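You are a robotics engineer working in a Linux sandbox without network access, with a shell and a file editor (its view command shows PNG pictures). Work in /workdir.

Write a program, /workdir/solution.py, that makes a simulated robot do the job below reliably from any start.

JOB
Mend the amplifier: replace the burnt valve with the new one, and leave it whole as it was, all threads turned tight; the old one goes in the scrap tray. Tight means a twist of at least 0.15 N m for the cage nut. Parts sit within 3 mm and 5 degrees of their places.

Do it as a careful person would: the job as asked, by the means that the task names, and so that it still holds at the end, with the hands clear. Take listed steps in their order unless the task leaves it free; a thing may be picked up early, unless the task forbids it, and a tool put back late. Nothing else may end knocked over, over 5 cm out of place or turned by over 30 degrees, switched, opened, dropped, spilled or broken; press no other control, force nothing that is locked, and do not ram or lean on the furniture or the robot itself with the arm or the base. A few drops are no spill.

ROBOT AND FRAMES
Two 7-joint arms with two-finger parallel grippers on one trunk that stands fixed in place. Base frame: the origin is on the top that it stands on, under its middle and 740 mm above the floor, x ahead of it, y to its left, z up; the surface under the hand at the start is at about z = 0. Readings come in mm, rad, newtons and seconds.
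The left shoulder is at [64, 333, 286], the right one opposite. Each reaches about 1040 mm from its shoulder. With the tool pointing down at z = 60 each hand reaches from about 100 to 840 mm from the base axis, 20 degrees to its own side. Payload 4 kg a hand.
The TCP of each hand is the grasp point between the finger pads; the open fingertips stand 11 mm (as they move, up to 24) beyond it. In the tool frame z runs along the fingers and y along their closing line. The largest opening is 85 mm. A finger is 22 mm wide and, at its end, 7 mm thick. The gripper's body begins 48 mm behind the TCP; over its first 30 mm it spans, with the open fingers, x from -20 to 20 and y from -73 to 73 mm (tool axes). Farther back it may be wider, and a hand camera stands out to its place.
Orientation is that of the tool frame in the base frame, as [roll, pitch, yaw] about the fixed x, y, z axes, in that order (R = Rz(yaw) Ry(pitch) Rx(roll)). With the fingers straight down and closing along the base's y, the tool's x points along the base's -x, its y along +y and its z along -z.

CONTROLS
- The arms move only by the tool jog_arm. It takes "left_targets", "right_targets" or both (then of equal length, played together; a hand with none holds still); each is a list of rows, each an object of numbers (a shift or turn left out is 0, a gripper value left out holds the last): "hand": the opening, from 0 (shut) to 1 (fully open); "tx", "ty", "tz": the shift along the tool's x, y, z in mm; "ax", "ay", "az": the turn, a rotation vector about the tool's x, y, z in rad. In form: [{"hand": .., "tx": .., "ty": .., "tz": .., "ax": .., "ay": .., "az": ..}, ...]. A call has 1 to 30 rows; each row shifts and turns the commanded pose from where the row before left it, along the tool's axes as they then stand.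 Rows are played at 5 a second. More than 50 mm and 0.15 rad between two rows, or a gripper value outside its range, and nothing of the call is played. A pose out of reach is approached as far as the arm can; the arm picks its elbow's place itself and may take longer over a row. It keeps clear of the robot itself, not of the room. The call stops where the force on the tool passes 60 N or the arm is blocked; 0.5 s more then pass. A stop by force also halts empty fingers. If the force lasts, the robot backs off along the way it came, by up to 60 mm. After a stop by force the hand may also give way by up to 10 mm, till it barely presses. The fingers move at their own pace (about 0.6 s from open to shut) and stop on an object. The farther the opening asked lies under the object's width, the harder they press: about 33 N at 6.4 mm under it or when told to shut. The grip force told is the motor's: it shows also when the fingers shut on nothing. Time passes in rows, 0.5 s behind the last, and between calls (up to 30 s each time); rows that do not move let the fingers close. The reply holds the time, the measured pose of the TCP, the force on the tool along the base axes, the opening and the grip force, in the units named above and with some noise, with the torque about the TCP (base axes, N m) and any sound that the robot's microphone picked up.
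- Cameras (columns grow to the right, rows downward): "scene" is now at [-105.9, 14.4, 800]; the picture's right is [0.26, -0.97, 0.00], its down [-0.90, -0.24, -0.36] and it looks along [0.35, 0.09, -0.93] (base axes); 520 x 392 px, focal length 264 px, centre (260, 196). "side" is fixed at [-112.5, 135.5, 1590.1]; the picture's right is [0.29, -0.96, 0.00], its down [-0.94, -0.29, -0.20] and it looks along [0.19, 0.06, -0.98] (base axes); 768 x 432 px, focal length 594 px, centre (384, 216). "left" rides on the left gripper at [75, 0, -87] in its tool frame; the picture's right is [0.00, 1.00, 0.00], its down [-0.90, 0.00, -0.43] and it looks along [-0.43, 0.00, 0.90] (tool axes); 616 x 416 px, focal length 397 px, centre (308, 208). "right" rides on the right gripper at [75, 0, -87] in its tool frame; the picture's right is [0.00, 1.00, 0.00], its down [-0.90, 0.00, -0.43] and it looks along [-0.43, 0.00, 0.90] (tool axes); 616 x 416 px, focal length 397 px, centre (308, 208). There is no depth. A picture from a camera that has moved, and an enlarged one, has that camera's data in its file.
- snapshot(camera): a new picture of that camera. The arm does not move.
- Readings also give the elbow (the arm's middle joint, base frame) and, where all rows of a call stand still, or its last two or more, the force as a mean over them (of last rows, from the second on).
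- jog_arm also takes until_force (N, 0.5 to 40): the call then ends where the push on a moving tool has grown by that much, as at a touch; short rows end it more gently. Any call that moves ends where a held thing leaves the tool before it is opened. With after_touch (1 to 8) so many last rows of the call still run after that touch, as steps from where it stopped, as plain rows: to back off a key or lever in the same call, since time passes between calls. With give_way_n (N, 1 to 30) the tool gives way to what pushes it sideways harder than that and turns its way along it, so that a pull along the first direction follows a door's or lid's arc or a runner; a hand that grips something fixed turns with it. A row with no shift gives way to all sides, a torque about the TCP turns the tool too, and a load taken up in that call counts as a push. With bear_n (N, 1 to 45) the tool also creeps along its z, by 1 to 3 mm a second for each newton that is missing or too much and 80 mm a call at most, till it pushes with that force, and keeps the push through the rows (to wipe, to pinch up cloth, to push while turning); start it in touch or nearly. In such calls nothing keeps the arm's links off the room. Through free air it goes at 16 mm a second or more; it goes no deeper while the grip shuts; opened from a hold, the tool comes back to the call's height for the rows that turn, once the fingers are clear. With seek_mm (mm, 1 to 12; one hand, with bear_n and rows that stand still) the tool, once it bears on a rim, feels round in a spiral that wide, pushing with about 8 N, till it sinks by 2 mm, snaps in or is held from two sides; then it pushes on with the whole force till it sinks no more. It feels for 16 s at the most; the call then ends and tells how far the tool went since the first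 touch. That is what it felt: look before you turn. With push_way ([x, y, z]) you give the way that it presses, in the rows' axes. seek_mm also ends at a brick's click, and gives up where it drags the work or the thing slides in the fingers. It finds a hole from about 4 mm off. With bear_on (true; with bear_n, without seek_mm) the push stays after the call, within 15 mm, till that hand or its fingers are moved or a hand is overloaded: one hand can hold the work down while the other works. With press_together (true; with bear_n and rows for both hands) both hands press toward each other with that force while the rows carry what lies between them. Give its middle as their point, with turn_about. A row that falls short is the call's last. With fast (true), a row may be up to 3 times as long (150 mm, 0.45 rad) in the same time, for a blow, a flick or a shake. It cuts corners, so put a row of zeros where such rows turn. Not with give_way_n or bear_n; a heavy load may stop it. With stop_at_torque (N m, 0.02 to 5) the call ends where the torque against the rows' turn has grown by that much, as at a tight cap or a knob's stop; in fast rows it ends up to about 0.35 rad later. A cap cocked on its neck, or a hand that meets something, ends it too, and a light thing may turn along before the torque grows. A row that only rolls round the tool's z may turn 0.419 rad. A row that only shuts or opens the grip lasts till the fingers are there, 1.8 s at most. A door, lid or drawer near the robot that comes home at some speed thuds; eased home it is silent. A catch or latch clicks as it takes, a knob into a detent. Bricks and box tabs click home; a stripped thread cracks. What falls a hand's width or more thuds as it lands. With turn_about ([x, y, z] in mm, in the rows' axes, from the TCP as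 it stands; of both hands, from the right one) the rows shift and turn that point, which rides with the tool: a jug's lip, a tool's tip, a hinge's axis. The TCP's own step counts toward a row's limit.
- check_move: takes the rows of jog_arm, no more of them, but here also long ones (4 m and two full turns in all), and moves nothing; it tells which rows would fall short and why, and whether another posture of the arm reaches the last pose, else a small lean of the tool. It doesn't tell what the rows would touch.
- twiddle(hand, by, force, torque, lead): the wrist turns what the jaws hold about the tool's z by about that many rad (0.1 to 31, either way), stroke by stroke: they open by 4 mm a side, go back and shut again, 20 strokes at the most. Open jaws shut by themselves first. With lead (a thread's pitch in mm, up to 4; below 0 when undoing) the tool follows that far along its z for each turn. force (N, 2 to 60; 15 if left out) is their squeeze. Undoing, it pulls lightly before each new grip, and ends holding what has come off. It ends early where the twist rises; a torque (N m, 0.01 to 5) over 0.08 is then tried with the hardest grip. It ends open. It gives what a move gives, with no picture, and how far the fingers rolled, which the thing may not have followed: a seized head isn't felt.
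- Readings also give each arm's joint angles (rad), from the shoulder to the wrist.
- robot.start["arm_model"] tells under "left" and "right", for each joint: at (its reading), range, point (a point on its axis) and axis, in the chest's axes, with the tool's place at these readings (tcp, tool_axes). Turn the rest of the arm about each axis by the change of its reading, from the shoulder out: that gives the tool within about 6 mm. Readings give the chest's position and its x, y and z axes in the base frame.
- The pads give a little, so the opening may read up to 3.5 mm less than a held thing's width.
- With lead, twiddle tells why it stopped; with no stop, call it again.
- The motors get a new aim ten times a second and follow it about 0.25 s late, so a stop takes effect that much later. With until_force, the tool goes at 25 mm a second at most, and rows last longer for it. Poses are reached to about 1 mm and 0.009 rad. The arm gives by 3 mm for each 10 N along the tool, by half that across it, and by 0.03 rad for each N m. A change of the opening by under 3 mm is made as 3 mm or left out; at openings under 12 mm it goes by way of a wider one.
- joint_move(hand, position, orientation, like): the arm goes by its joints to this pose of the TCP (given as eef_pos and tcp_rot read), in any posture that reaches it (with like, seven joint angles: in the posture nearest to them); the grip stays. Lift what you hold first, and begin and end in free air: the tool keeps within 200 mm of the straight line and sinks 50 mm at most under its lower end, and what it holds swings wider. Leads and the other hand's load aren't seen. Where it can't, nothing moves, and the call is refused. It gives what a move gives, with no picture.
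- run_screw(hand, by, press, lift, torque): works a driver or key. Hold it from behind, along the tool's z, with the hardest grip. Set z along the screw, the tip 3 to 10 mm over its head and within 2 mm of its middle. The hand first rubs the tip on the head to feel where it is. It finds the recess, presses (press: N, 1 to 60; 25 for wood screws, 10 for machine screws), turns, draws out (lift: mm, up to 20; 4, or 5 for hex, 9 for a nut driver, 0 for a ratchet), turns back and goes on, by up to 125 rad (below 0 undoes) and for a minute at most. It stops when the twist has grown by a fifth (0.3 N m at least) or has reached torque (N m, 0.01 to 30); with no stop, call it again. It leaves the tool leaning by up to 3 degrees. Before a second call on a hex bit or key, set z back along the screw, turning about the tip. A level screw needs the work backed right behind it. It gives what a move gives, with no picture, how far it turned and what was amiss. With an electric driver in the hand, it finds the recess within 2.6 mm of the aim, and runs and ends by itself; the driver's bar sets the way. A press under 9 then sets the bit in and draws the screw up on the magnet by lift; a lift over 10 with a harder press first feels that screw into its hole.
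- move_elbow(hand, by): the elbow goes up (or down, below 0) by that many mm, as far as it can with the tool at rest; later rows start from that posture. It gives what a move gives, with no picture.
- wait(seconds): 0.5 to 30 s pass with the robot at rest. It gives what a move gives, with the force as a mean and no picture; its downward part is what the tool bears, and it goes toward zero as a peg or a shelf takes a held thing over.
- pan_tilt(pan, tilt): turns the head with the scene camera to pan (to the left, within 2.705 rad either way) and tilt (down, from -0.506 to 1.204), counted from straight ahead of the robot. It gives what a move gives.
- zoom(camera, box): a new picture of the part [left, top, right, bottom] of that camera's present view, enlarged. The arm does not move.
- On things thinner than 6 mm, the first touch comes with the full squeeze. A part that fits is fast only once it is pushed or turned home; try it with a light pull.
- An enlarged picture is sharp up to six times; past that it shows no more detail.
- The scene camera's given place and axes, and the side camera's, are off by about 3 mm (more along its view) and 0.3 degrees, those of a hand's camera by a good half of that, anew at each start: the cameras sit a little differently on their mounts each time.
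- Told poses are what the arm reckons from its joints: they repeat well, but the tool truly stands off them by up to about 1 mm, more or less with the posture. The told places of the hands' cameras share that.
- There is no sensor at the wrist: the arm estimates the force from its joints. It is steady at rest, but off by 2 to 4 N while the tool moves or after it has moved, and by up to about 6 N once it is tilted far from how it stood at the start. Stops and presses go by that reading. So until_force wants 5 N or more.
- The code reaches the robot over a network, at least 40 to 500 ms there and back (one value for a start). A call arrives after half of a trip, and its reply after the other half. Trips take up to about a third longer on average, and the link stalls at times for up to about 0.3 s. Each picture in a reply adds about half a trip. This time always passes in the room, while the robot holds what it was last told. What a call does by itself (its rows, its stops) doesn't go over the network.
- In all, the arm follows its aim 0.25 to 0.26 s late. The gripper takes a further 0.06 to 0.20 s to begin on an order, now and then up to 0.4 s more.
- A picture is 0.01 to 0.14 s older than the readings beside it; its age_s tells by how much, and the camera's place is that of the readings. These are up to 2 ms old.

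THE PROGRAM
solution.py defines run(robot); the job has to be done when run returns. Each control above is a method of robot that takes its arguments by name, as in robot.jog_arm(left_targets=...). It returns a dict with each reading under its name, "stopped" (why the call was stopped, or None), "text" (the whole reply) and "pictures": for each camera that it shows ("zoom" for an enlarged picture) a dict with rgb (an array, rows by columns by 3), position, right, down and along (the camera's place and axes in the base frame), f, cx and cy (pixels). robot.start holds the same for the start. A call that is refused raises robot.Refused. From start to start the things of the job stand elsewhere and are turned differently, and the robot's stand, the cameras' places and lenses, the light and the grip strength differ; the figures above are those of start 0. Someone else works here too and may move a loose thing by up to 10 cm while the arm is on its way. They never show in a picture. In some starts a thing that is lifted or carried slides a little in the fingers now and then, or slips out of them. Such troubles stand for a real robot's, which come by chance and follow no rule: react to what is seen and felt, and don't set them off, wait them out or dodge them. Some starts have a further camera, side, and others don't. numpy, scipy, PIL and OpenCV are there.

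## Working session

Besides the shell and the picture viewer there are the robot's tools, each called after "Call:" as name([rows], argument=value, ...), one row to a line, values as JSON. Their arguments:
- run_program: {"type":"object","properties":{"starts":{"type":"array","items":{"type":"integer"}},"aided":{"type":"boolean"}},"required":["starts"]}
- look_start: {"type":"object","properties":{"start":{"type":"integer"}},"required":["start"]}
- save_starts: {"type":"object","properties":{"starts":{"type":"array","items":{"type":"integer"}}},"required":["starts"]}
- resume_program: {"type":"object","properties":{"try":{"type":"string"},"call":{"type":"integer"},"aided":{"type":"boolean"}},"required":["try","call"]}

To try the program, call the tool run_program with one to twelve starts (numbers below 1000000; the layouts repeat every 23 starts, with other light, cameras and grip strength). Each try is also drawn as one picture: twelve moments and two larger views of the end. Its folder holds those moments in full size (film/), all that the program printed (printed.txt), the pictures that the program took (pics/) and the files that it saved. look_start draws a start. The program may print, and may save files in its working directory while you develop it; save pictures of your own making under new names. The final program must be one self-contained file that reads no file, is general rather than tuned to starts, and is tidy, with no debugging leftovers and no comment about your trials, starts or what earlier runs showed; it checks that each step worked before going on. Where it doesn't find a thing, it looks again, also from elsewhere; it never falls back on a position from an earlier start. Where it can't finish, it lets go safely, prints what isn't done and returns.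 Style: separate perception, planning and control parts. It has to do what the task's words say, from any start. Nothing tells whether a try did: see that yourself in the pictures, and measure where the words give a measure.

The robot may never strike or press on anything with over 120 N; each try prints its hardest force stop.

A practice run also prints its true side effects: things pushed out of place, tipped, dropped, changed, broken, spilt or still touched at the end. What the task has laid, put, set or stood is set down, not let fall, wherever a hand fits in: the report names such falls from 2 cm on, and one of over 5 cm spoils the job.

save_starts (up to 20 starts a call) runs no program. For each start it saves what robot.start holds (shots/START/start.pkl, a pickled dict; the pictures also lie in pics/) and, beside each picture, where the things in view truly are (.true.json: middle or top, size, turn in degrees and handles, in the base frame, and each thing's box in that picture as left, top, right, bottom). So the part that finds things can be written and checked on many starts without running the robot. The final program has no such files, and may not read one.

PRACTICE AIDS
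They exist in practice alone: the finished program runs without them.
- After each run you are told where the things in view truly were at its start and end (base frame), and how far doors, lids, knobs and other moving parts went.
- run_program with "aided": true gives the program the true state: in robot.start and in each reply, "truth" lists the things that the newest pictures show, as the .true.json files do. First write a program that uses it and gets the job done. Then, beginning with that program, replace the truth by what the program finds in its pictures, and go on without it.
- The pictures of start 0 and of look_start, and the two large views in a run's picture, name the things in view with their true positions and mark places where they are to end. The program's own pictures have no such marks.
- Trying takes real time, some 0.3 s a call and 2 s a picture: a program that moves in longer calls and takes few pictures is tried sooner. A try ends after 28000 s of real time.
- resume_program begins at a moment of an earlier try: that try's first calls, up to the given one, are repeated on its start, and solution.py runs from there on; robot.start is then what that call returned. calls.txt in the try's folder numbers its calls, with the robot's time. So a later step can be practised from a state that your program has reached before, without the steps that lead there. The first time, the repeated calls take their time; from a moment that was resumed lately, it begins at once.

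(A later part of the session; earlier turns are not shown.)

```bash
cd /workdir/dev; cat lg.sh; grep -n "CALL put_in <clamp \|CALL put_in <clamp cap" ../runs/043_start9/log.txt | head -3; n=$(grep -n "CALL put_in <clamp \[" ../runs/043_start9/log.txt | head -1 | cut -d: -f1); W=210 ./lg.sh 043_start9 $n $((n+50))
```

```text
#!/bin/sh
# lg.sh run from to
sed -E 's/ q=\[[^]]*\]//; s/  +/ /g; s/jog_arm/j/; s/; the commanded pose.*(\[.heard)/ \1/; s/; the commanded pose.*//' /workdir/runs/$1/log.txt | cut -c1-${W:-190} | sed -n "${2:-1},${3:-\$}p"
RET parking_pose [ 335. -225. 0. 90.] 
CALL parking_pose (clamp cap)
RET parking_pose [ 470. -310. 0. 90.] 
CALL parking_pose (clamp cap)
RET parking_pose [ 525. -285. 0. 90.] 
CALL take_off (<cage nut [154.4 38.7 176. 88.8] lean=0>)
CALL unscrew (<cage nut [154.4 38.7 176. 88.8] lean=0>)
 #24 [51.7] j 10 p=[154. 38. 243.2] F=[ 3.1 -2.7 0. ] Mz=0.01 w=48.4 g=0.0 
 #25 snapshot {'camera': 'right'} pic 10
FIT locate pic10 chassis_shape (8, 2) d=[0.6 0.7 0. 0.1] -> [157.1 135.3 0. 88.9] s=0.40 
 #26 [55.7] j 15 p=[154.4 37.8 243.3] F=[ 0.6 0.6 -0.7] Mz=0.08 w=48.4 g=0.1 
 #27 [56.9] j 3 p=[154.6 38.8 233.4] F=[-0.1 -1. 2.2] Mz=0.03 w=48.4 g=0.0 
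 #28 [58.9] j 7['until_force'] p=[154.6 38.8 202.5] F=[-0.7 0.3 1.7] Mz=0.09 w=48.4 g=0.1 
CALL take_hold (<cage nut [154.4 38.7 176. 88.8] lean=0>, 23.80)
 #29 [60.1] j 1 p=[154.6 38.5 202.8] F=[-1.7 -1.3 3.9] Mz=0.08 w=24.8 g=37.8 
RET take_hold True held=[154.4 38.7 176. -91.2] lever=[-0.1 -0.1 17.3]
 #30 [63.3] j 9 p=[155.9 38.4 203.6] F=[ 1.7 -1.7 0. ] Mz=0.07 w=24.8 g=38.2 
 #31 [66.6] j 9 p=[153.5 39.1 202.8] F=[ 0.2 -0.7 -2.7] Mz=-0.04 w=34.4 g=0.1 
 #32 [69.8] j 9 p=[155.5 38.4 203.7] F=[-0.1 -3.5 -0.1] Mz=0.0 w=23.9 g=19.4 
 #33 [73.2] j 9 p=[154. 39. 203.8] F=[ 2. -0.4 -0.7] Mz=0.01 w=34.4 g=0.1 
 #34 [76.6] j 9 p=[156.1 38.5 204.3] F=[-0.5 -3.6 -1.7] Mz=-0.02 w=23.6 g=18.2 
 #35 [79.8] j 9 p=[153.7 39.4 204.6] F=[ 1.9 -2.3 0.2] Mz=0.09 w=34.4 g=0.1 
 #36 [83.5] j 9 p=[155.8 38.5 205.4] F=[ 0.9 -3.9 -1.5] Mz=0.01 w=23.6 g=17.4 
 #37 [86.9] j 9 p=[153.7 39. 204.3] F=[1. 0.9 0.4] Mz=-0.05 w=34.4 g=0.1 
 #38 [90.3] j 9 p=[156.1 38.6 205.4] F=[ 1.5 -3.8 -0.6] Mz=0.0 w=23.6 g=17.0 
 #39 [93.7] j 9 p=[154.5 39. 205.1] F=[ 1.9 -2. 1. ] Mz=0.08 w=34.4 g=0.0 
 #40 [96.9] j 9 p=[156.5 38.5 206. ] F=[ 0.8 -4.6 -1.3] Mz=-0.04 w=23.6 g=17.4 
 #41 [101.1] j 9 p=[153.4 38.8 205.5] F=[ 2.1 -1.3 0.8] Mz=0.04 w=34.4 g=0.1 
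 #42 [104.7] j 9 p=[156.1 38.5 206.6] F=[ 3.2 -3.7 -0.8] Mz=-0.03 w=23.6 g=16.9 
 #43 [108.0] j 9 p=[153.9 38.9 206.2] F=[ 1.5 1.6 -2.2] Mz=0.13 w=34.4 g=0.0 
 #44 [111.4] j 9 p=[156.4 38.6 207.1] F=[ 4. -3.8 2. ] Mz=0.04 w=23.9 g=17.4 
 #45 [114.8] j 9 p=[154.3 39.6 207.1] F=[ 1.5 -0.3 0.8] Mz=-0.05 w=34.4 g=0.1 
 #46 [118.1] j 9 p=[156.2 38.3 207.9] F=[ 2. -3.2 0.4] Mz=0.08 w=23.6 g=17.0 
 #47 [121.3] j 9 p=[153.5 39. 207.5] F=[ 1.8 -0.8 0.3] Mz=0.05 w=34.4 g=0.1 
 #48 [124.6] j 9 p=[155.7 38.6 208.2] F=[-1.1 -6.4 1.3] Mz=0.04 w=23.6 g=17.3 
 #49 [128.8] j 9 p=[154.4 39. 207.8] F=[ 0. -0.2 0.3] Mz=-0.06 w=34.4 g=0.1 
 #50 [132.1] j 9 p=[156.5 38.5 208.7] F=[ 1.5 -1.9 0. ] Mz=0.01 w=23.6 g=16.9 
 #51 [135.4] j 9 p=[154. 39.1 207.6] F=[ 0.8 -0.5 1.3] Mz=-0.01 w=34.4 g=0.1 
 #52 [139.1] j 9 p=[155.6 39. 209.9] F=[ 0.6 -3.8 1.2] Mz=-0.01 w=23.9 g=17.0 
 #53 [142.3] j 9 p=[153.7 39.1 208.9] F=[ 0.5 -0.4 -0.1] Mz=0.05 w=34.4 g=0.1 
 #54 [145.8] j 9 p=[155.3 39. 209.3] F=[ 2. -2.4 0.1] Mz=0.07 w=23.9 g=17.5 
CALL take_hold (<cage nut [154.4 38.7 182.3 88.8] lean=0>, 23.80)
 #55 [146.8] j 1 p=[155. 38.9 209. ] F=[ 3.4 -2.7 0.4] Mz=0.06 w=23.9 g=36.3 
RET take_hold True held=[154.4 38.7 182.3 88.8] lever=[ 0.6 -0.2 17.2]
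 #56 [149.0] j 8['until_force'] p=[153.8 38.9 223.7] F=[ 0.6 -0.7 -1.1] Mz=-0.02 w=23.9 g=36.4 
RET unscrew held=[153.2 38.7 197. 88.7] lever=[ 0.6 -0.2 17.2]
CALL set_down (<cage nut [154.4 38.7 182.3 88.8] lean=0>)
 #57 [153.8] j 21 p=[ 470.8 -245.4 56.8] F=[ 1. -0.5 1.1] Mz=0.04 w=23.9 g=36.4 
 #58 snapshot {'camera': 'right'} pic 11
FIT locate_height pic11 nut_shape (12, 4) d=[-0. -0. 1.2 0. ] -> [ 470.5 -244.8 31.3 3.6] s=0.90 truth-fit=[ 0.5 -0.2 -1.3] tilt 0
 #59 [157.5] j 14['until_force'] p=[ 471. -245.5 27. ] F=[ 1.5 -0.6 1.6] Mz=-0.02 w=23.6 g=37.0 stopped in row 13 (right hand): the force on the tool changed by as much as was asked
 #60 [158.7] j 1 p=[ 471.1 -245.5 27. ] F=[ 1.4 -0.5 1.2] Mz=-0.02 w=48.0 g=0.0 
 #61 [160.3] j 5 p=[ 470.6 -245.1 66.9] F=[ 1.1 0.6 -2.5] Mz=-0.06 w=48.0 g=0.1 
RET set_down True 
 #62 snapshot {'camera': 'right'} pic 12
FIT locate pic12 nut_shape (6, 0) d=[-0.1 -0.7 0. -0. ] -> [ 470.6 -245.6 0. 3.6] s=0.85 truth-fit=[ 0.4 0.6 -0. ] tilt 0
CALL take_off (<cage nut [158.5 230.6 176. 88.8] lean=0>)
 #63 [164.3] j 15 p=[ 299.3 -150.4 329.6] F=[-0.5 -1.2 2.4] Mz=0.1 w=48.0 g=0.0 
 #64 [166.3] move_elbow 0['hand', 'by'] p=[ 299.4 -150.6 329.6] F=[ 1. 0.1 -1.1] Mz=0.05 w=48.0 g=0.1 ['right hand out of reach, approached as far as the arm can: row 1']
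 #65 [170.9] joint_move 0['hand', 'position', 'like', 'orientation'] p=[ 299.7 -150.2 329.9] F=[-0.2 -2.4 -0.3] Mz=-0.04 w=48.0 g=0.1 
CALL unscrew (<cage nut [158.5 230.6 176. 88.8] lean=0>)
 #66 [174.5] j 15 p=[159.4 231.5 243. ] F=[-0.8 -1.5 0.5] Mz=0.07 w=48.0 g=0.1 
 #67 snapshot {'camera': 'right'} pic 13
FIT locate pic13 chassis_shape (8, 2) d=[ 0. 1.5 0. -0.4] -> [156.5 136.1 0. 88.4] s=0.52 
 #68 [180.6] j 25 p=[159.6 231.2 243.1] F=[-0.1 -0.4 -0.4] Mz=0.03 w=48.0 g=0.1 
 #69 [181.8] j 3 p=[158.3 230.3 232.9] F=[0. 0. 1.5] Mz=0.07 w=48.0 g=0.0 
 #70 [183.6] j 6['until_force'] p=[158.3 230.3 203.1] F=[-0.2 -0.8 0.8] Mz=0.0 w=48.0 g=0.0 
CALL take_hold (<cage nut [158.5 230.6 176. 88.8] lean=0>, 23.80)
 #71 [185.3] j 1 p=[158.8 230.4 203.1] F=[ 1.5 -0.5 0.7] Mz=-0.03 w=23.9 g=37.8 
RET take_hold True held=[158.5 230.6 176. -91.2] lever=[-0.1 0.4 17.6]
 #72 [188.9] j 9 p=[158.8 230.9 203.7] F=[-0.4 -0.5 1.4] Mz=-0.04 w=23.9 g=37.7 
 #73 [192.5] j 9 p=[158.1 230.9 203.3] F=[-0.6 -2. -1.1] Mz=0.04 w=34.1 g=0.1 
 #74 [196.1] j 9 p=[159. 230.8 204.2] F=[-1.8 -2.9 -0.5] Mz=0.08 w=23.9 g=16.5 
 #75 [199.5] j 9 p=[158.2 230.3 204.5] F=[ 0. -0.8 -2.7] Mz=0.04 w=34.4 g=0.0 
 #76 [203.1] j 9 p=[158.7 231.1 205.1] F=[-1.3 0.8 -0.6] Mz=0.03 w=23.9 g=17.0 
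 #77 [206.5] j 9 p=[158.6 231.2 204.3] F=[ 1.4 1.1 -0.5] Mz=0.01 w=34.4 g=0.1 
 #78 [210.1] j 9 p=[158.8 230.9 205.3] F=[-2.7 -0.8 -1.9] Mz=0.05 w=23.9 g=17.6 
 #79 [213.4] j 9 p=[158.1 231. 205. ] F=[ 0.8 -1.1 -0.4] Mz=-0.01 w=34.4 g=0.1 
 #80 [216.9] j 9 p=[158.9 230.5 206.3] F=[-2. -3.8 0.2] Mz=0.05 w=23.6 g=17.8 
 #81 [220.3] j 9 p=[157.6 231.2 206.3] F=[ 0.4 -0.6 -0.5] Mz=0.12 w=34.4 g=0.0 
 #82 [223.7] j 9 p=[158.9 230.6 205.9] F=[-2.1 0.9 -0.6] Mz=0.02 w=23.9 g=16.8 
 #83 [227.5] j 9 p=[158.4 231. 206.3] F=[ 1.2 0.4 -0.4] Mz=-0.08 w=34.4 g=0.0 
 #84 [231.1] j 9 p=[158.9 230.7 206.8] F=[-3.8 0.3 -0.6] Mz=-0.05 w=23.9 g=17.3 
 #85 [234.5] j 9 p=[158.1 230.8 206.9] F=[ 0.1 -0.9 -0.4] Mz=0.16 w=34.4 g=0.0 
 #86 [237.8] j 9 p=[158.9 230.5 207.3] F=[-2.5 -1.1 -0.1] Mz=-0.05 w=23.6 g=16.5 
 #87 [241.2] j 9 p=[158. 230.6 207.1] F=[-0.1 -1.8 0.3] Mz=0.01 w=34.4 g=0.1 
 #88 [244.8] j 9 p=[159. 230.7 207.9] F=[-1.9 -2.1 1.1] Mz=0.05 w=23.6 g=17.0 
 #89 [248.1] j 9 p=[157.9 230.8 207.8] F=[-0.1 -1.3 -0.2] Mz=0.01 w=34.4 g=0.1 
 #90 [251.7] j 9 p=[158.8 231. 208.9] F=[ 0. -1.7 -1.3] Mz=0.05 w=23.9 g=17.4 
 #91 [255.2] j 9 p=[158.4 230.6 208. ] F=[ 0.1 0. -2.3] Mz=0.11 w=34.4 g=0.1 
 #92 [258.8] j 9 p=[158.8 230.8 209. ] F=[-1.2 -0.7 -0.1] Mz=0.05 w=23.9 g=17.4 
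 #93 [262.1] j 9 p=[158. 231.2 208.1] F=[-1.2 0.1 -1.7] Mz=-0.04 w=34.4 g=0.1 
 #94 [265.5] j 9 p=[159.2 231.1 209.9] F=[-0.6 -0.1 -0.4] Mz=-0.07 w=23.9 g=16.9 
 #95 [268.8] j 9 p=[158. 230.5 208.6] F=[-0.3 -1.8 -0.8] Mz=-0.05 w=34.4 g=0.2 
 #96 [272.7] j 9 p=[158.5 231.2 209.8] F=[ 0. -0.7 0.6] Mz=-0.09 w=23.6 g=17.1 
CALL take_hold (<cage nut [158.5 230.6 182.8 88.8] lean=0>, 23.80)
 #97 [273.7] j 1 p=[158.5 230.7 209.8] F=[ 1. -0.1 1. ] Mz=-0.09 w=23.6 g=36.5 
RET take_hold True held=[158.5 230.6 182.8 88.8] lever=[-0.1 -0.1 17.5]
 #98 [275.7] j 7['until_force'] p=[158.2 230.3 223.8] F=[-0.1 -0.7 -0.8] Mz=-0.08 w=23.6 g=36.2 
RET unscrew held=[158.2 230.2 196.8 88.8] lever=[-0.1 -0.1 17.5]
CALL set_down (<cage nut [158.5 230.6 182.8 88.8] lean=0>)
 #99 [280.9] j 23 p=[ 335.3 -224.8 56.9] F=[ 1.8 -0.1 -1.3] Mz=-0.01 w=23.6 g=36.7 
 #100 snapshot {'camera': 'right'} pic 14
FIT locate_height pic14 nut_shape (12, 4) d=[-0.3 -0. 0.4 0. ] -> [ 335. -225. 30.3 88.3] s=0.92 truth-fit=[ 1. -0. -1.3] tilt 0
 #101 [284.4] j 13['until_force'] p=[ 334.8 -224.5 28.3] F=[ 0.5 -0.6 2. ] Mz=0.07 w=23.6 g=36.3 stopped in row 12 (right hand): the force on the tool changed by as much as was asked
 #102 [285.8] j 1 p=[ 334.9 -224.5 28.2] F=[ 0.8 -0.6 1.6] Mz=0.06 w=48.0 g=0.0 
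 #103 [287.4] j 5 p=[ 335. -224.6 67.8] F=[ 0.2 0.5 -2.9] Mz=0.05 w=48.0 g=0.0 
RET set_down True 
 #104 snapshot {'camera': 'right'} pic 15
FIT locate pic15 nut_shape (6, 0) d=[ 0.1 -0.7 0. -0. ] -> [ 334.6 -225.3 0. 88.3] s=0.88 truth-fit=[ 1.4 0.3 -0. ] tilt 0
CALL take_off (<cage [156.4 134.6 55. 88.8] lean=0>)
 #105 [290.6] j 11 p=[ 300.5 -150.5 330.7] F=[-0.5 -1.7 -0.2] Mz=0.05 w=48.0 g=0.1 
 #106 [292.8] move_elbow 0['hand', 'by'] p=[ 300.4 -150.3 330.2] F=[0.7 0.1 1.1] Mz=0.04 w=48.0 g=0.1 ['right hand out of reach, approached as far as the arm can: row 1']
 #107 [297.6] joint_move 0['hand', 'position', 'like', 'orientation'] p=[ 299.9 -150.5 329.7] F=[ 1.2 1.5 -0.5] Mz=-0.04 w=48.0 g=0.1 
CALL pull_out (<cage [156.4 134.6 55. 88.8] lean=0>)
 #108 [300.9] j 13 p=[156.6 135.5 246.4] F=[ 0.8 -0.9 0.2] Mz=0.15 w=40.0 g=0.1 
 #109 snapshot {'camera': 'right'} pic 16
FIT locate pic16 chassis_shape (8, 2) d=[ 0.4 0.6 -0. -0.1] -> [156.9 135.2 -0. 88.7] s=0.68 
 #110 [302.5] j 3 p=[156.8 134.5 234.6] F=[ 0. -1.3 0.4] Mz=0.16 w=40.0 g=0.1 
 #111 [304.3] j 6['until_force'] p=[156.8 135.2 204.9] F=[-0.1 -0.1 2.6] Mz=0.11 w=40.0 g=0.1 
 #112 [305.5] j 3 p=[157. 134.1 205.1] F=[0.1 0.4 2.4] Mz=0.09 w=40.0 g=0.1 
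 #113 [306.7] j 3 p=[156.5 134.5 204.9] F=[1. 1.4 1.7] Mz=0.04 w=40.0 g=0.0 
CALL take_hold (<cage [156.4 134.6 55. 88.8] lean=0>, 8.80)
 #114 [307.9] j 1 p=[156.6 134.5 205. ] F=[1.7 1.2 1.4] Mz=0.07 w=8.7 g=37.7 
RET take_hold True held=[156.4 134.6 55. 88.8] lever=[ 0.1 -0.1 10.5]
 #115 [309.1] j 3 p=[156.6 134.5 206.5] F=[ 1.6 1.6 -3.1] Mz=0.04 w=8.7 g=38.5 
 #116 [310.4] j 3 p=[156.6 134.6 208.6] F=[ 1.3 0.2 -2.6] Mz=0.03 w=8.7 g=37.6 
 #117 [311.6] j 3 p=[156.7 134.5 212.6] F=[ 1.7 -1.1 -2.9] Mz=0.04 w=8.7 g=37.4 
 #118 [312.8] j 3 p=[156.7 134.2 215.3] F=[ 1.7 -2.5 -4.6] Mz=0.04 w=8.7 g=37.7 
 #119 [314.4] j 5 p=[156.5 134.2 240.1] F=[ 0.7 -1.1 -5.5] Mz=0.01 w=8.7 g=38.3 
RET pull_out held=[156.3 134.3 90.1 88.8] lever=[ 0.1 -0.1 10.5]
CALL set_down (<cage [156.4 134.6 55. 88.8] lean=0>)
 #120 [319.6] j 23 p=[490.4 -29.7 180.4] F=[ 0.2 -0.5 -5.1] Mz=0.02 w=8.7 g=37.8 
 #121 snapshot {'camera': 'right'} pic 17
FIT locate_height pic17 cage_shape (12, 4) d=[-0.2 -0. 1.5 0.1] -> [490.1 -29.6 31.9 89.8] s=0.76 truth-fit=[ 0.9 -0.4 -1.9] tilt 0
 #122 [323.2] j 14['until_force'] p=[490.5 -28.9 150. ] F=[ 2.2 -0.7 -1.3] Mz=0.08 w=8.7 g=37.7 stopped in row 13 (right hand): the force on the tool changed by as much as was asked
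 #123 [324.4] j 1 p=[490.5 -30. 150.2] F=[ 2.8 -0.4 0.1] Mz=0.07 w=40.3 g=0.1 
 #124 [326.0] j 5 p=[490.2 -29.7 190.3] F=[ 0.6 0.6 -0.5] Mz=0.05 w=40.3 g=0.0 
RET set_down True 
 #125 snapshot {'camera': 'right'} pic 18
FIT locate pic18 cage_shape (6, 4.00) d=[-0.1 -0.9 0. 0.1] -> [490.1 -29.7 0. 89.9] s=0.86 truth-fit=[ 0.9 0.7 -0. ] tilt 0
CALL take_off (<clamp cap [155.1 70.6 146. 88.8] lean=0>)
CALL pull_out (<clamp cap [155.1 70.6 146. 88.8] lean=0>)
 #126 [329.6] j 13 p=[155. 71.4 213.3] F=[-0.2 -0.1 0.7] Mz=0.07 w=35.3 g=0.1 
 #127 snapshot {'camera': 'right'} pic 19
FIT locate pic19 chassis_shape (8, 2) d=[ 0.7 0.6 0. -0.1] -> [157.2 135.3 0. 88.7] s=0.66 
 #128 [331.2] j 3 p=[155.1 70.7 203.1] F=[-0.1 -2.3 2.1] Mz=0.12 w=35.3 g=0.1 
 #129 [333.2] j 7['until_force'] p=[155.2 70.9 172.5] F=[ 1.5 -0.6 1.6] Mz=0.01 w=35.3 g=0.1 
CALL take_hold (<clamp cap [155.1 70.6 146. 88.8] lean=0>, 16)
 #130 [334.5] j 1 p=[155.5 70.9 172.6] F=[ 1.8 -0.6 1.9] Mz=0.0 w=16.1 g=37.4 
RET take_hold True held=[155.1 70.6 146. 88.8] lever=[-0.3 -0.3 17.6]
 #131 [335.7] j 3 p=[155.5 70.9 172.7] F=[ 1.9 0.5 -4.3] Mz=-0.01 w=16.1 g=37.7 
 #132 [336.9] j 3 p=[155.5 71.1 178.4] F=[ 1. 1.8 -0.4] Mz=-0.08 w=16.1 g=37.3 ['heard: pop']
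 #133 [338.1] j 3 p=[155.6 70.9 180.1] F=[1.9 0.4 0.1] Mz=-0.1 w=16.1 g=37.8 
 #134 [339.3] j 3 p=[155.8 70.9 182.6] F=[ 0.8 0.1 -1.7] Mz=-0.12 w=16.1 g=37.1 
 #135 [340.9] j 5 p=[155.2 70.4 208.1] F=[ 1.3 0.4 -3. ] Mz=0.07 w=16.1 g=37.5 
RET pull_out held=[154.8 70.2 181.5 88.9] lever=[-0.3 -0.3 17.6]
CALL set_down (<clamp cap [155.1 70.6 146. 88.8] lean=0>)
 #136 [346.1] j 23 p=[ 470.3 -308.6 55.7] F=[ 1.7 -2.2 1.8] Mz=0.04 w=16.1 g=38.0 
 #137 snapshot {'camera': 'right'} pic 20
FIT locate_height pic20 cap_shape (12, 4) d=[0. 0. 1.1 0. ] -> [ 470. -308.8 30.2 90. ] s=0.85 truth-fit=[ 1. -0.2 -1.2] tilt 0
 #138 [349.7] j 13['until_force'] p=[ 469.9 -308.4 26.2] F=[ 3. -0.1 0.5] Mz=0.06 w=16.1 g=37.5 stopped in row 13 (right hand): the force on the tool changed by as much as was asked
 #139 [350.7] j 1 p=[ 469.9 -308.4 26.1] F=[3.2 0. 0. ] Mz=0.06 w=35.3 g=0.0 
 #140 [352.4] j 5 p=[ 470.3 -309.6 66.2] F=[1.2 0.3 0.6] Mz=-0.05 w=35.3 g=0.1 
RET set_down True 
 #141 snapshot {'camera': 'right'} pic 21
FIT locate pic21 cap_shape (6, 0) d=[ 0. -0.3 0. -0. ] -> [ 469.6 -308.9 0. 90. ] s=1.00 truth-fit=[ 1.4 -0.1 -0. ] tilt 0
CALL take_off (<clamp cap [157.8 198.6 146. 88.8] lean=0>)
CALL pull_out (<clamp cap [157.8 198.6 146. 88.8] lean=0>)
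 #142 [357.8] j 22 p=[158.6 199.4 214.6] F=[ 1.3 -0.9 3. ] Mz=0.07 w=35.3 g=0.1 
 #143 snapshot {'camera': 'right'} pic 22
FIT locate pic22 chassis_shape (8, 2) d=[ 0.3 0.5 -0. -0.1] -> [156.8 135.1 -0. 88.7] s=0.61 
 #144 [359.4] j 3 p=[157.7 198.4 203.2] F=[ 1.7 -0.6 0.1] Mz=0.03 w=35.3 g=0.1 
 #145 [361.4] j 7['until_force'] p=[158.2 198. 172.2] F=[0.8 0.6 1.7] Mz=0.07 w=35.3 g=0.0 
 #146 [362.6] j 3 p=[158.1 198.9 173.1] F=[ 0.5 -0.4 1.4] Mz=0.04 w=35.3 g=0.1 
CALL take_hold (<clamp cap [157.8 198.6 146. 88.8] lean=0>, 16)
 #147 [363.8] j 1 p=[158.1 198.8 173.2] F=[ 1.4 -1.4 2.4] Mz=0.06 w=16.4 g=38.3 
RET take_hold True held=[157.8 198.6 146. 88.8] lever=[-0.3 -0.3 18.2]
 #148 [365.0] j 3 p=[158.1 198.9 173.2] F=[ 2.9 -0.2 -1.6] Mz=0.06 w=16.4 g=38.2 
 #149 [366.2] j 3 p=[158.1 198.9 173.2] F=[ 2.9 1.2 -6.6] Mz=0.05 w=16.4 g=37.4 
 #150 [367.5] j 3 p=[158. 199. 181.] F=[1.8 0.4 0.2] Mz=-0.01 w=16.4 g=38.1 ['heard: pop']
 #151 [368.7] j 3 p=[157.9 199. 182.8] F=[ 1.3 -0.5 -0.1] Mz=0.03 w=16.4 g=37.8 
 #152 [370.3] j 5 p=[157.3 199.1 207.9] F=[ 1.3 0.4 -0.1] Mz=0.01 w=16.4 g=37.8 
RET pull_out held=[157. 198.8 180.7 88.8] lever=[-0.3 -0.3 18.2]
CALL set_down (<clamp cap [157.8 198.6 146. 88.8] lean=0>)
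 #153 [376.7] j 29 p=[ 524.4 -284.9 57.5] F=[0.5 0.1 1.7] Mz=0.01 w=16.4 g=37.7 
 #154 snapshot {'camera': 'right'} pic 23
FIT locate_height pic23 cap_shape (12, 4) d=[0. 0. 1.7 0. ] -> [ 524.2 -285.2 32. 95.7] s=0.83 truth-fit=[ 0.8 -0.8 -1. ] tilt 0
 #155 [380.2] j 14['until_force'] p=[ 524.6 -284.6 26.9] F=[ 0.3 -1.7 3.6] Mz=0.02 w=16.4 g=37.8 stopped in row 13 (right hand): the force on the tool changed by as much as was asked
< truncated lines 193-586 >
...t'} pic 76
FIT locate pic76 cage_shape (3, 3.00) d=[ 0.1 -0.6 0. -0.1] -> [490.1 -30.2 0. 89.8] s=0.70 truth-fit=[ 0.9 1.2 -0. ] tilt 0
CALL take_hold (<cage [490.1 -30.2 0. 89.8] lean=0>, 8.80)
 #391 [729.4] j 1 p=[490.6 -29.2 150.9] F=[ 0.7 -0.8 0.2] Mz=0.03 w=8.7 g=37.5 
RET take_hold True held=[490.1 -30.2 0. 89.8] lever=[-1. -0.4 11.4]
 #392 snapshot {'camera': 'right'} pic 77
FIT locate pic77 cage_shape (3, 3.00) d=[-0.1 0. 0. -0.2] -> [490.1 -30.2 0. 89.6] s=0.67 truth-fit=[ 0.9 1.2 -0. ] tilt 0
 #393 [731.4] j 5 p=[489.9 -29.6 180.4] F=[ 0.8 0.1 -4.9] Mz=-0.05 w=8.7 g=38.2 
RET pick_up held=[489.4 -30.6 29.5 89.6] lever=[-1. -0.5 11.4]
CALL enter (<cage [490.1 -30.2 0. 89.6] lean=0>)
 #394 [736.2] j 21 p=[157. 136.6 349. ] F=[-0.6 0.6 -3.4] Mz=-0.03 w=8.7 g=37.4 
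 #395 snapshot {'camera': 'right'} pic 78
FIT locate pic78 chassis_shape (8, 2) d=[0.1 0.2 0. 0.2] -> [156.6 134.8 0. 89. ] s=0.51 
FIT locate_height pic78 cage_shape (12, 4) d=[0. 0.1 0.5 0.1] -> [156.5 135.6 198.6 89.1] s=0.73 truth-fit=[ 0.5 1.4 -0.6] tilt 0
 #396 [737.8] j 3 p=[156.8 135.5 350.2] F=[-0.3 1.1 -2.9] Mz=-0.05 w=8.7 g=37.3 
 #397 [743.4] j 25['until_force'] p=[157.2 135.5 228.9] F=[ 1.8 -0.6 -1.9] Mz=0.12 w=8.7 g=37.9 
 #398 [744.6] j 3 p=[157. 135.3 233.6] F=[ 1.3 0.7 -4.6] Mz=0.04 w=8.7 g=37.5 
 #399 [748.6] j 19['until_force'] p=[157.3 135.4 206. ] F=[-0.3 0.5 -2.2] Mz=0.08 w=8.7 g=38.1 stopped in row 17 (right hand): the force on the tool changed by as much as was asked
 #400 snapshot {'camera': 'right'} pic 79
FIT locate_height pic79 cage_shape (12, 4) d=[ 0. 0.1 -0.3 0. ] -> [156.8 134.5 55.2 88.7] s=0.64 truth-fit=[ 0.2 1.5 -0.2] tilt 0
RET enter True held=[156.8 134.5 55.2 88.7] lever=[-0.9 -0.4 11.3]
 #401 [750.2] j 1 p=[157.3 135.5 206.1] F=[-1. 0.4 0.7] Mz=0.09 w=40.3 g=0.1 
 #402 [751.9] j 5 p=[156.9 135.5 240.8] F=[ 0.5 0.8 -1.2] Mz=0.01 w=40.3 g=0.0 
CALL check_home (<cage [490.1 -30.2 0. 89.6] lean=0>)
 #403 snapshot {'camera': 'right'} pic 80
FIT locate_height pic80 cage_shape (3, 16) d=[ 0.1 0.1 0. -0.2] -> [156.5 134.7 55. 88.6] s=0.76 truth-fit=[ 1.5 1.3 -0. ] tilt 0
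CALL put_in (<cage nut [ 334.6 -225.3 0. 88.3] lean=0>)
CALL pick_up (<cage nut [ 334.6 -225.3 0. 88.3] lean=0>)
CALL find (<cage nut [ 334.6 -225.3 0. 88.3] lean=0>)
 #404 check_move {} every row is in reach
 #405 [756.0] j 15 p=[ 334.5 -226.3 117.6] F=[-0.7 0.4 1.6] Mz=0.24 w=85.2 g=0.1 
 #406 snapshot {'camera': 'right'} pic 81
FIT locate pic81 nut_shape (12, 0) d=[ 0.2 0.2 0. -0. ] -> [ 334.8 -225.1 0. 88.3] s=0.99 truth-fit=[ 1.2 0.1 -0. ] tilt 0
CALL reach_for (<cage nut [ 334.8 -225.1 0. 88.3] lean=0>, ())
 #407 check_move {} every row is in reach
 #408 [758.8] j 6 p=[ 334.6 -224.6 62.3] F=[ 1.3 -0.8 0.7] Mz=0.08 w=48.4 g=0.0 
RET reach_for Grasp[90. 0. 23.8 48. 59.5 0. 0. 12. ] 
 #409 snapshot {'camera': 'right'} pic 82
FIT locate pic82 nut_shape (12, 0) d=[-0.1 -0.3 0. -0. ] -> [ 334.6 -225.4 0. 88.3] s=0.97 truth-fit=[ 1.4 0.4 -0. ] tilt 0
 #410 [760.4] j 3 p=[ 334.6 -225.7 56.9] F=[0.1 0.6 1.1] Mz=0.03 w=48.4 g=0.1 
 #411 [762.2] j 6['until_force'] p=[ 334.9 -226. 26.9] F=[ 1.7 -0.3 0.7] Mz=0.05 w=48.4 g=0.1 
 #412 [763.4] j 3 p=[ 334.9 -225. 27. ] F=[ 1.8 -0.8 0.7] Mz=0.05 w=48.4 g=0.1 
 #413 snapshot {'camera': 'right'} pic 83
FIT locate pic83 nut_shape (3, 0) d=[ 0.1 -0.6 0. -0. ] -> [ 334.7 -226.1 0. 88.3] s=1.00 truth-fit=[ 1.3 1.1 -0. ] tilt 0
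CALL take_hold (<cage nut [ 334.7 -226.1 0. 88.3] lean=0>, 23.80)
 #414 [765.5] j 1 p=[ 334.9 -225. 27. ] F=[ 1.6 -0.7 0.9] Mz=0.04 w=23.6 g=37.9 
RET take_hold True held=[ 334.7 -226.1 0. 88.3] lever=[-1. -0.2 17.5]
 #415 snapshot {'camera': 'right'} pic 84
FIT locate pic84 nut_shape (3, 0) d=[-0.1 0. 0. -0. ] -> [ 334.7 -226. 0. 88.3] s=1.00 truth-fit=[ 0.3 1. -0. ] tilt 0
 #416 [767.5] j 5 p=[ 334.4 -225.3 57.7] F=[ 0.3 -1. -2.7] Mz=0.05 w=23.6 g=37.4 
RET pick_up held=[ 334.2 -226.3 30.7 88.3] lever=[-1. -0.3 17.5]
CALL enter (<cage nut [ 334.7 -226. 0. 88.3] lean=0>)
 #417 [773.0] j 24 p=[159.1 232.5 239.3] F=[ 2. -2.3 -1.1] Mz=0.04 w=23.6 g=37.5 
 #418 snapshot {'camera': 'right'} pic 85
FIT locate pic85 chassis_shape (8, 2) d=[ 0.2 1.2 0. -0.4] -> [156.6 135.8 0. 88.4] s=0.62 
FIT locate_height pic85 nut_shape (12, 4) d=[-0. 0. -0.1 -0. ] -> [158.8 231.5 212.2 87.1] s=0.99 truth-fit=[ 0.2 1.5 -0.2] tilt 0
 #419 [774.6] j 3 p=[158.9 232.6 240.5] F=[ 2.2 -2.3 -1.1] Mz=0.06 w=23.6 g=37.0 
 #420 [775.8] j 3 p=[158.9 231.3 239.5] F=[ 2.3 -2.4 -1.2] Mz=0.05 w=23.6 g=37.5 
 #421 [777.2] j 4['until_force'] p=[159.2 231.2 223. ] F=[ 0.3 -2.9 0.9] Mz=0.06 w=23.6 g=37.4 
 #422 [778.4] j 3 p=[158.3 231.5 228.2] F=[ 0.9 -2.6 -0.2] Mz=0.13 w=23.6 g=37.7 
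 #423 [781.7] j 17['until_force'] p=[158.9 230.9 208.9] F=[ 1.6 -2. 0.3] Mz=0.01 w=23.6 g=37.6 stopped in row 13 (right hand): the force on the tool changed by as much as was asked
 #424 snapshot {'camera': 'right'} pic 86
FIT locate_height pic86 nut_shape (12, 4) d=[-0. 0. 0.4 -0. ] -> [158.6 229.9 182.2 87.1] s=0.97 truth-fit=[ 0.4 1.1 -0.2] tilt 0
RET enter True held=[158.6 229.9 182.2 87.1] lever=[-0.9 -0.3 17.2]
 #425 [783.1] j 1 p=[158.5 231.7 208.9] F=[ 2.1 -1.1 -0.3] Mz=0.02 w=41.9 g=0.0 
 #426 [784.7] j 5 p=[158.4 231.7 244. ] F=[ 1.8 0. -0.2] Mz=0.07 w=41.9 g=0.1 
CALL screw_down (<cage nut [ 334.7 -226. 0. 88.3] lean=0>)
 #427 [786.5] j 5 p=[158.4 230.9 237.9] F=[ 0.3 -0.7 1.2] Mz=0.05 w=48.0 g=0.1 
 #428 snapshot {'camera': 'right'} pic 87
FIT locate pic87 chassis_shape (8, 2) d=[ 0.1 1.6 0. -0.4] -> [156.6 136.3 0. 88.4] s=0.54 
FIT locate_height pic87 nut_shape (3, 13) d=[ 0.1 0. 6.4 -0. ] -> [158.6 230.6 182.4 88.8] s=0.85 truth-fit=[ 0.4 0.4 -0.4] tilt 0
 #429 [788.1] j 3 p=[158.4 230.9 238. ] F=[-0.2 0.3 -0.1] Mz=0.02 w=48.0 g=0.1 
 #430 [789.9] j 6['until_force'] p=[158.6 230.8 208.8] F=[ 1.5 -0.9 2.6] Mz=0.03 w=48.0 g=0.1 
 #431 [794.3] j 9['stop_at_torque'] p=[159. 230.8 208.4] F=[ 7.1 -0.1 0.9] Mz=0.13 w=23.9 g=18.3 
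 #432 [797.8] j 9 p=[158.9 230.8 208.6] F=[1.8 0.5 0. ] Mz=0.08 w=34.4 g=0.0 
 #433 [801.2] j 9['stop_at_torque'] p=[159. 231. 207.9] F=[ 5.2 -1.4 1.8] Mz=0.02 w=23.9 g=18.8 
 #434 [805.0] j 9 p=[158.9 230.8 208.1] F=[ 1.8 -1.4 0.7] Mz=0.05 w=34.4 g=0.0 
 #435 [808.5] j 9['stop_at_torque'] p=[158.9 231. 206.8] F=[ 5.2 -1.6 -0.5] Mz=0.05 w=23.9 g=18.3 
 #436 [812.4] j 9 p=[158.4 230.6 207.3] F=[ 0.3 1. -0.7] Mz=0.05 w=34.4 g=0.0 
 #437 [815.7] j 9['stop_at_torque'] p=[158.9 231.1 206.3] F=[ 3.3 -1.2 -0.7] Mz=0.12 w=23.9 g=18.5 
 #438 [819.8] j 9 p=[158.2 230.8 207.3] F=[1. 0.9 0.6] Mz=-0.07 w=34.4 g=0.1 
 #439 [823.9] j 9['stop_at_torque'] p=[159.1 230.8 205.9] F=[ 2.9 -3.5 1.1] Mz=0.09 w=23.9 g=16.9 
 #440 [827.2] j 9 p=[159.2 230.7 206.2] F=[ 1. -0.6 -1.9] Mz=0.04 w=34.4 g=0.1 
 #441 [830.6] j 9['stop_at_torque'] p=[159. 230.7 205.3] F=[ 6.1 -1.1 0.8] Mz=0.08 w=23.9 g=17.0 
 #442 [834.2] j 9 p=[158.7 230.4 206.1] F=[ 2.5 0. -1.1] Mz=0.02 w=34.4 g=0.0 
 #443 [837.8] j 9['stop_at_torque'] p=[159.1 231.2 205.2] F=[ 5.2 -1. -0.7] Mz=0.06 w=23.9 g=16.7 
 #444 [841.4] j 9 p=[158.8 230.6 205.7] F=[ 1.4 0.5 -1. ] Mz=0.0 w=34.4 g=0.1 
 #445 [844.9] j 9['stop_at_torque'] p=[158.9 230.9 204.3] F=[ 6.2 -3.6 0.2] Mz=0.11 w=23.9 g=17.8 
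 #446 [848.3] j 9 p=[159.5 230.6 204.9] F=[0.1 1.6 0. ] Mz=0.11 w=34.4 g=0.0 
 #447 [852.0] j 9['stop_at_torque'] p=[159.2 231. 203.7] F=[5.6 0.4 0.7] Mz=0.13 w=23.9 g=18.8 
 #448 [856.2] j 9 p=[158.5 230.9 204.3] F=[1.8 0.9 1.3] Mz=0.07 w=34.4 g=0.1 
 #449 [859.8] j 9['stop_at_torque'] p=[158.9 230.7 203.6] F=[ 5. -0.4 0.1] Mz=0.11 w=23.9 g=19.0 
 #450 [863.8] j 9 p=[159.2 231.2 204.5] F=[ 1.5 -1. 0.5] Mz=0.08 w=34.4 g=0.0 
 #451 [867.4] j 9['stop_at_torque'] p=[159.2 231.1 203.3] F=[ 5.3 -0.7 -2.1] Mz=0.2 w=23.9 g=18.4 
 #452 [871.3] j 9 p=[158.5 230.8 203.7] F=[-0.1 0.7 -1.5] Mz=0.03 w=34.4 g=0.1 
 #453 [897.6] twiddle 0['hand', 'by', 'lead', 'torque'] p=[158.9 230.8 202.9] F=[0.7 0.3 0.1] Mz=0.12 w=36.9 g=0.0 the twist at the wrist rose to the torque asked for ['fingers rolled: 3.334', 'strokes: 4']
 #454 [898.6] j 1 p=[159. 230.8 202.9] F=[0.7 0.4 0. ] Mz=0.11 w=48.0 g=0.0 
 #455 [900.2] j 5 p=[158.5 230.5 237.7] F=[ 0.1 1.9 -2.3] Mz=0.05 w=48.0 g=0.0 
 #456 [902.0] j 6 p=[158.7 230.8 238.2] F=[-1.4 -0.1 0.1] Mz=0.03 w=48.0 g=0.1 
 #457 snapshot {'camera': 'right'} pic 88
FIT locate pic88 chassis_shape (8, 2) d=[ 0.1 1.3 0. -0.4] -> [156.6 136. 0. 88.4] s=0.52 
FIT locate_height pic88 nut_shape (3, 13) d=[ 0. 0. 0.7 -0. ] -> [158.5 230.6 176.7 88.8] s=0.83 truth-fit=[ 0.5 0.4 -0.7] tilt 0
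CALL put_in (<cage nut [ 470.6 -245.6 0. 3.6] lean=0>)
CALL pick_up (<cage nut [ 470.6 -245.6 0. 3.6] lean=0>)
CALL find (<cage nut [ 470.6 -245.6 0. 3.6] lean=0>)
 #458 check_move {} every row is in reach
 #459 [906.9] j 19 p=[ 470.1 -245.8 116.9] F=[ 3.6 -0.8 -0.5] Mz=0.07 w=84.9 g=0.2 
 #460 snapshot {'camera': 'right'} pic 89
FIT locate pic89 nut_shape (12, 0) d=[-0.2 0.6 0. -0. ] -> [ 470.4 -245.1 0. 3.6] s=0.94 truth-fit=[ 0.6 0.1 -0. ] tilt 0
CALL reach_for (<cage nut [ 470.4 -245.1 0. 3.6] lean=0>, ())
 #461 check_move {} every row is in reach
 #462 [909.7] j 6 p=[ 471. -245.3 61.7] F=[ 1.8 -0.4 0.9] Mz=0.04 w=48.0 g=0.2 
RET reach_for Grasp[90. 0. 23.8 48. 91.6 0. 0. 12. ] 
 #463 snapshot {'camera': 'right'} pic 90
FIT locate pic90 nut_shape (12, 0) d=[ 0.1 -0.3 0. -0. ] -> [ 470.5 -245.3 0. 3.6] s=0.93 truth-fit=[ 0.5 0.3 -0. ] tilt 0
 #464 [911.2] j 3 p=[ 470.2 -244.9 56.8] F=[ 2.1 -0.5 2. ] Mz=0.05 w=48.0 g=0.1 
 #465 [913.1] j 6['until_force'] p=[ 470.2 -245.1 27. ] F=[-0.1 1.3 0.5] Mz=0.04 w=48.0 g=0.0 
 #466 snapshot {'camera': 'right'} pic 91
FIT locate pic91 nut_shape (3, 0) d=[ 0.3 -0.4 0. -0. ] -> [ 470.8 -245.8 0. 3.6] s=1.00 truth-fit=[ 0.2 0.8 -0. ] tilt 0
CALL take_hold (<cage nut [ 470.8 -245.8 0. 3.6] lean=0>, 23.80)
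 #467 [915.2] j 1 p=[ 470.2 -245.2 27. ] F=[0. 1.1 0.5] Mz=0.05 w=23.6 g=37.8 
RET take_hold True held=[ 470.8 -245.8 0. 3.6] lever=[-0.6 0.6 17.5]
 #468 snapshot {'camera': 'right'} pic 92
FIT locate pic92 nut_shape (3, 0) d=[-0.8 -0.1 0. -0. ] -> [ 470. -245.9 0. 3.6] s=0.99 truth-fit=[ 1. 0.9 -0. ] tilt 0
 #469 [917.1] j 5 p=[ 470.4 -245.2 57.1] F=[ 1.9 -1.4 -2.6] Mz=0.05 w=23.6 g=37.5 
RET pick_up held=[ 470.2 -245.9 30.1 3.6] lever=[-0.7 -0.2 17.5]
CALL enter (<cage nut [ 470. -245.9 0. 3.6] lean=0>)
 #470 [922.1] j 22 p=[155.3 39.4 239.6] F=[ 1.9 0.3 -1.6] Mz=0.05 w=23.6 g=37.8 
 #471 snapshot {'camera': 'right'} pic 93
FIT locate pic93 chassis_shape (8, 2) d=[0.7 0.7 0. 0. ] -> [157.2 135.3 0. 88.8] s=0.42 
FIT locate_height pic93 nut_shape (12, 4) d=[-0.3 0. 0.5 0. ] -> [154.8 38.8 213.1 2.5] s=0.90 truth-fit=[ 0.2 0.2 -1.1] tilt 0
 #472 [923.9] j 4['until_force'] p=[154.8 39.7 222.5] F=[ 1.9 -1. -0.2] Mz=0.12 w=23.6 g=38.3 
 #473 [925.1] j 3 p=[155.5 39.4 227.8] F=[ 1. -1.1 -1.1] Mz=0.1 w=23.6 g=37.8 
 #474 [928.0] j 17['until_force'] p=[155.1 38.7 209.1] F=[0.7 1.1 1.3] Mz=0.14 w=23.6 g=37.7 stopped in row 11 (right hand): the force on the tool changed by as much as was asked
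 #475 snapshot {'camera': 'right'} pic 94
FIT locate_height pic94 nut_shape (12, 4) d=[ 0.1 0. -0.1 -0. ] -> [154.7 38.1 182.5 2.5] s=0.94 truth-fit=[ 0.3 0.9 -0.5] tilt 0
RET enter True held=[154.7 38.1 182.5 2.5] lever=[-0.7 -0.4 17.1]
 #476 [929.6] j 1 p=[155.1 38.7 209. ] F=[0.7 1. 1. ] Mz=0.14 w=41.9 g=0.0 
 #477 [931.2] j 5 p=[155.3 38.6 244.1] F=[ 0.9 1. -1.6] Mz=0.11 w=41.9 g=0.1 
CALL screw_down (<cage nut [ 470. -245.9 0. 3.6] lean=0>)
 #478 [933.0] j 5 p=[154.2 38.8 237.9] F=[-0.3 1.7 -0.6] Mz=0.12 w=48.0 g=0.1 
 #479 snapshot {'camera': 'right'} pic 95
FIT locate pic95 chassis_shape (8, 2) d=[0.6 0.6 0. 0.1] -> [157.1 135.3 0. 88.9] s=0.42 
FIT locate_height pic95 nut_shape (3, 13) d=[ 0.1 0. 6.6 -0. ] -> [154.5 38.7 182.6 88.8] s=0.82 truth-fit=[ 0.5 0.3 -0.6] tilt 0
 #480 [936.6] j 13 p=[154.5 39.6 238. ] F=[ 1.7 2.4 -0.6] Mz=-0.06 w=48.0 g=0.0 
 #481 [937.8] j 3 p=[154.4 38.7 238.9] F=[ 2.1 3.1 -1.6] Mz=-0.09 w=48.0 g=0.1 
 #482 [939.6] j 6['until_force'] p=[154.3 37.8 209. ] F=[2.1 2. 0.2] Mz=0.05 w=48.0 g=0.1 
 #483 [940.8] j 3 p=[154.3 38.8 209. ] F=[1.5 0.4 1.1] Mz=0.04 w=48.0 g=0.1 
 #484 [944.9] j 9['stop_at_torque'] p=[153.6 38.8 209.2] F=[-0.4 -0.3 1.6] Mz=0.15 w=23.9 g=17.9 
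 #485 [948.2] j 9 p=[154.3 39.5 208.6] F=[-0.5 -0.6 -0.6] Mz=0.1 w=34.4 g=0.1 
 #486 [951.7] j 9['stop_at_torque'] p=[155.7 38.7 208. ] F=[ 4.1 -0.3 1.2] Mz=0.13 w=23.9 g=17.6 
 #487 [955.9] j 9 p=[155.1 39.3 208.3] F=[ 0.8 -0.5 0.6] Mz=0.1 w=34.4 g=0.1 
 #488 [959.2] j 9['stop_at_torque'] p=[155.3 38.6 207.4] F=[ 7.2 -0.2 -0.3] Mz=0.03 w=23.9 g=18.8 
 #489 [963.4] j 9 p=[155.4 39.1 207.6] F=[-0.6 0.6 -1.8] Mz=0.21 w=34.4 g=0.1 
 #490 [966.7] j 9['stop_at_torque'] p=[155.6 38.6 206.9] F=[ 4.4 -2.2 -0.5] Mz=-0.01 w=23.9 g=16.9 
 #491 [970.9] j 9 p=[154.5 39.1 207.4] F=[ 2.6 0.1 -0.1] Mz=0.02 w=34.4 g=0.0 
 #492 [974.2] j 9['stop_at_torque'] p=[155.1 38.7 206.5] F=[ 4.4 -1.1 -0.3] Mz=0.05 w=23.9 g=17.0 
 #493 [978.5] j 9 p=[154.8 38.9 206.6] F=[ 1.7 -0.4 -0.3] Mz=0.12 w=34.4 g=0.0 
 #494 [981.9] j 9['stop_at_torque'] p=[155.1 38.7 206.1] F=[ 3.1 -2.7 0.1] Mz=0.06 w=23.9 g=16.7 
 #495 [986.1] j 9 p=[155. 39.6 206.5] F=[0.5 0.7 0.8] Mz=0.07 w=34.4 g=0.1 
 #496 [990.0] j 9['stop_at_torque'] p=[155.7 38.6 205.7] F=[ 4.9 -4.3 0.2] Mz=0.18 w=23.9 g=17.8 
 #497 [994.2] j 9 p=[155.2 39. 206.2] F=[-0.5 1.7 0.1] Mz=0.13 w=34.4 g=0.1 
 #498 [997.7] j 9['stop_at_torque'] p=[155.1 38.6 205.2] F=[ 3.5 -1.3 -0.3] Mz=0.1 w=23.9 g=18.8 
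 #499 [1001.9] j 9 p=[154.4 39.2 204.9] F=[ 0.4 -0.6 2.1] Mz=0.1 w=34.4 g=0.1 
 #500 [1005.2] j 9['stop_at_torque'] p=[155.2 38.7 204.5] F=[ 4.5 -1.2 0.2] Mz=0.1 w=23.9 g=18.7 
 #501 [1009.3] j 9 p=[155.1 39.4 204.9] F=[ 0.3 -0.1 -2.3] Mz=0.02 w=34.4 g=0.0 
 #502 [1013.0] j 9['stop_at_torque'] p=[155.7 38.5 204.4] F=[ 5.7 -0.9 0. ] Mz=0.02 w=23.9 g=18.5 
 #503 [1016.8] j 9 p=[155. 39.1 204.4] F=[-0.6 0.1 0. ] Mz=0.08 w=34.4 g=0.0 
 #504 [1020.3] j 9['stop_at_torque'] p=[155.7 38.6 203.6] F=[ 4.6 -2.2 1.3] Mz=0.01 w=23.6 g=17.1 
 #505 [1024.6] j 9 p=[154.4 39.4 203.1] F=[-0.4 -0.7 -0.1] Mz=0.07 w=34.4 g=0.0 
 #506 [1043.9] twiddle 0['hand', 'by', 'lead', 'torque'] p=[155.3 38.7 203.1] F=[ 0.8 -0.7 -0.3] Mz=-0.02 w=36.9 g=0.0 the twist at the wrist rose to the torque asked for ['fingers rolled: 3.822', 'strokes: 3']
 #507 [1045.1] j 1 p=[155.3 38.7 203.1] F=[ 0.8 -0.7 -0.2] Mz=-0.02 w=48.0 g=0.0 
 #508 [1046.7] j 5 p=[155.3 38.7 238.3] F=[ 1.9 -1.1 -1.8] Mz=-0.04 w=48.0 g=0.1 
 #509 [1050.3] j 15 p=[154.4 38.3 238.2] F=[ 0.5 -1.1 1.4] Mz=0.08 w=48.0 g=0.0 
 #510 snapshot {'camera': 'right'} pic 96
FIT locate pic96 chassis_shape (8, 2) d=[0.7 0.6 0. 0.1] -> [157.1 135.2 0. 88.9] s=0.42 
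FIT locate_height pic96 nut_shape (3, 13) d=[ 0.1 0. 0.6 -0. ] -> [154.5 38.7 176.6 88.8] s=0.78 truth-fit=[ 0.5 0.3 -0.6] tilt 0
CALL withdraw ()
 #511 [1053.7] j 12 p=[ 299.6 -149.9 330. ] F=[-1.3 2.2 -0.8] Mz=0.12 w=84.9 g=0.1 
END 1053.7 mount [ 0.7 -0.4 3. ] [0.2 1. 0.6] amp [156.4 134.6 0. 88.8]
```

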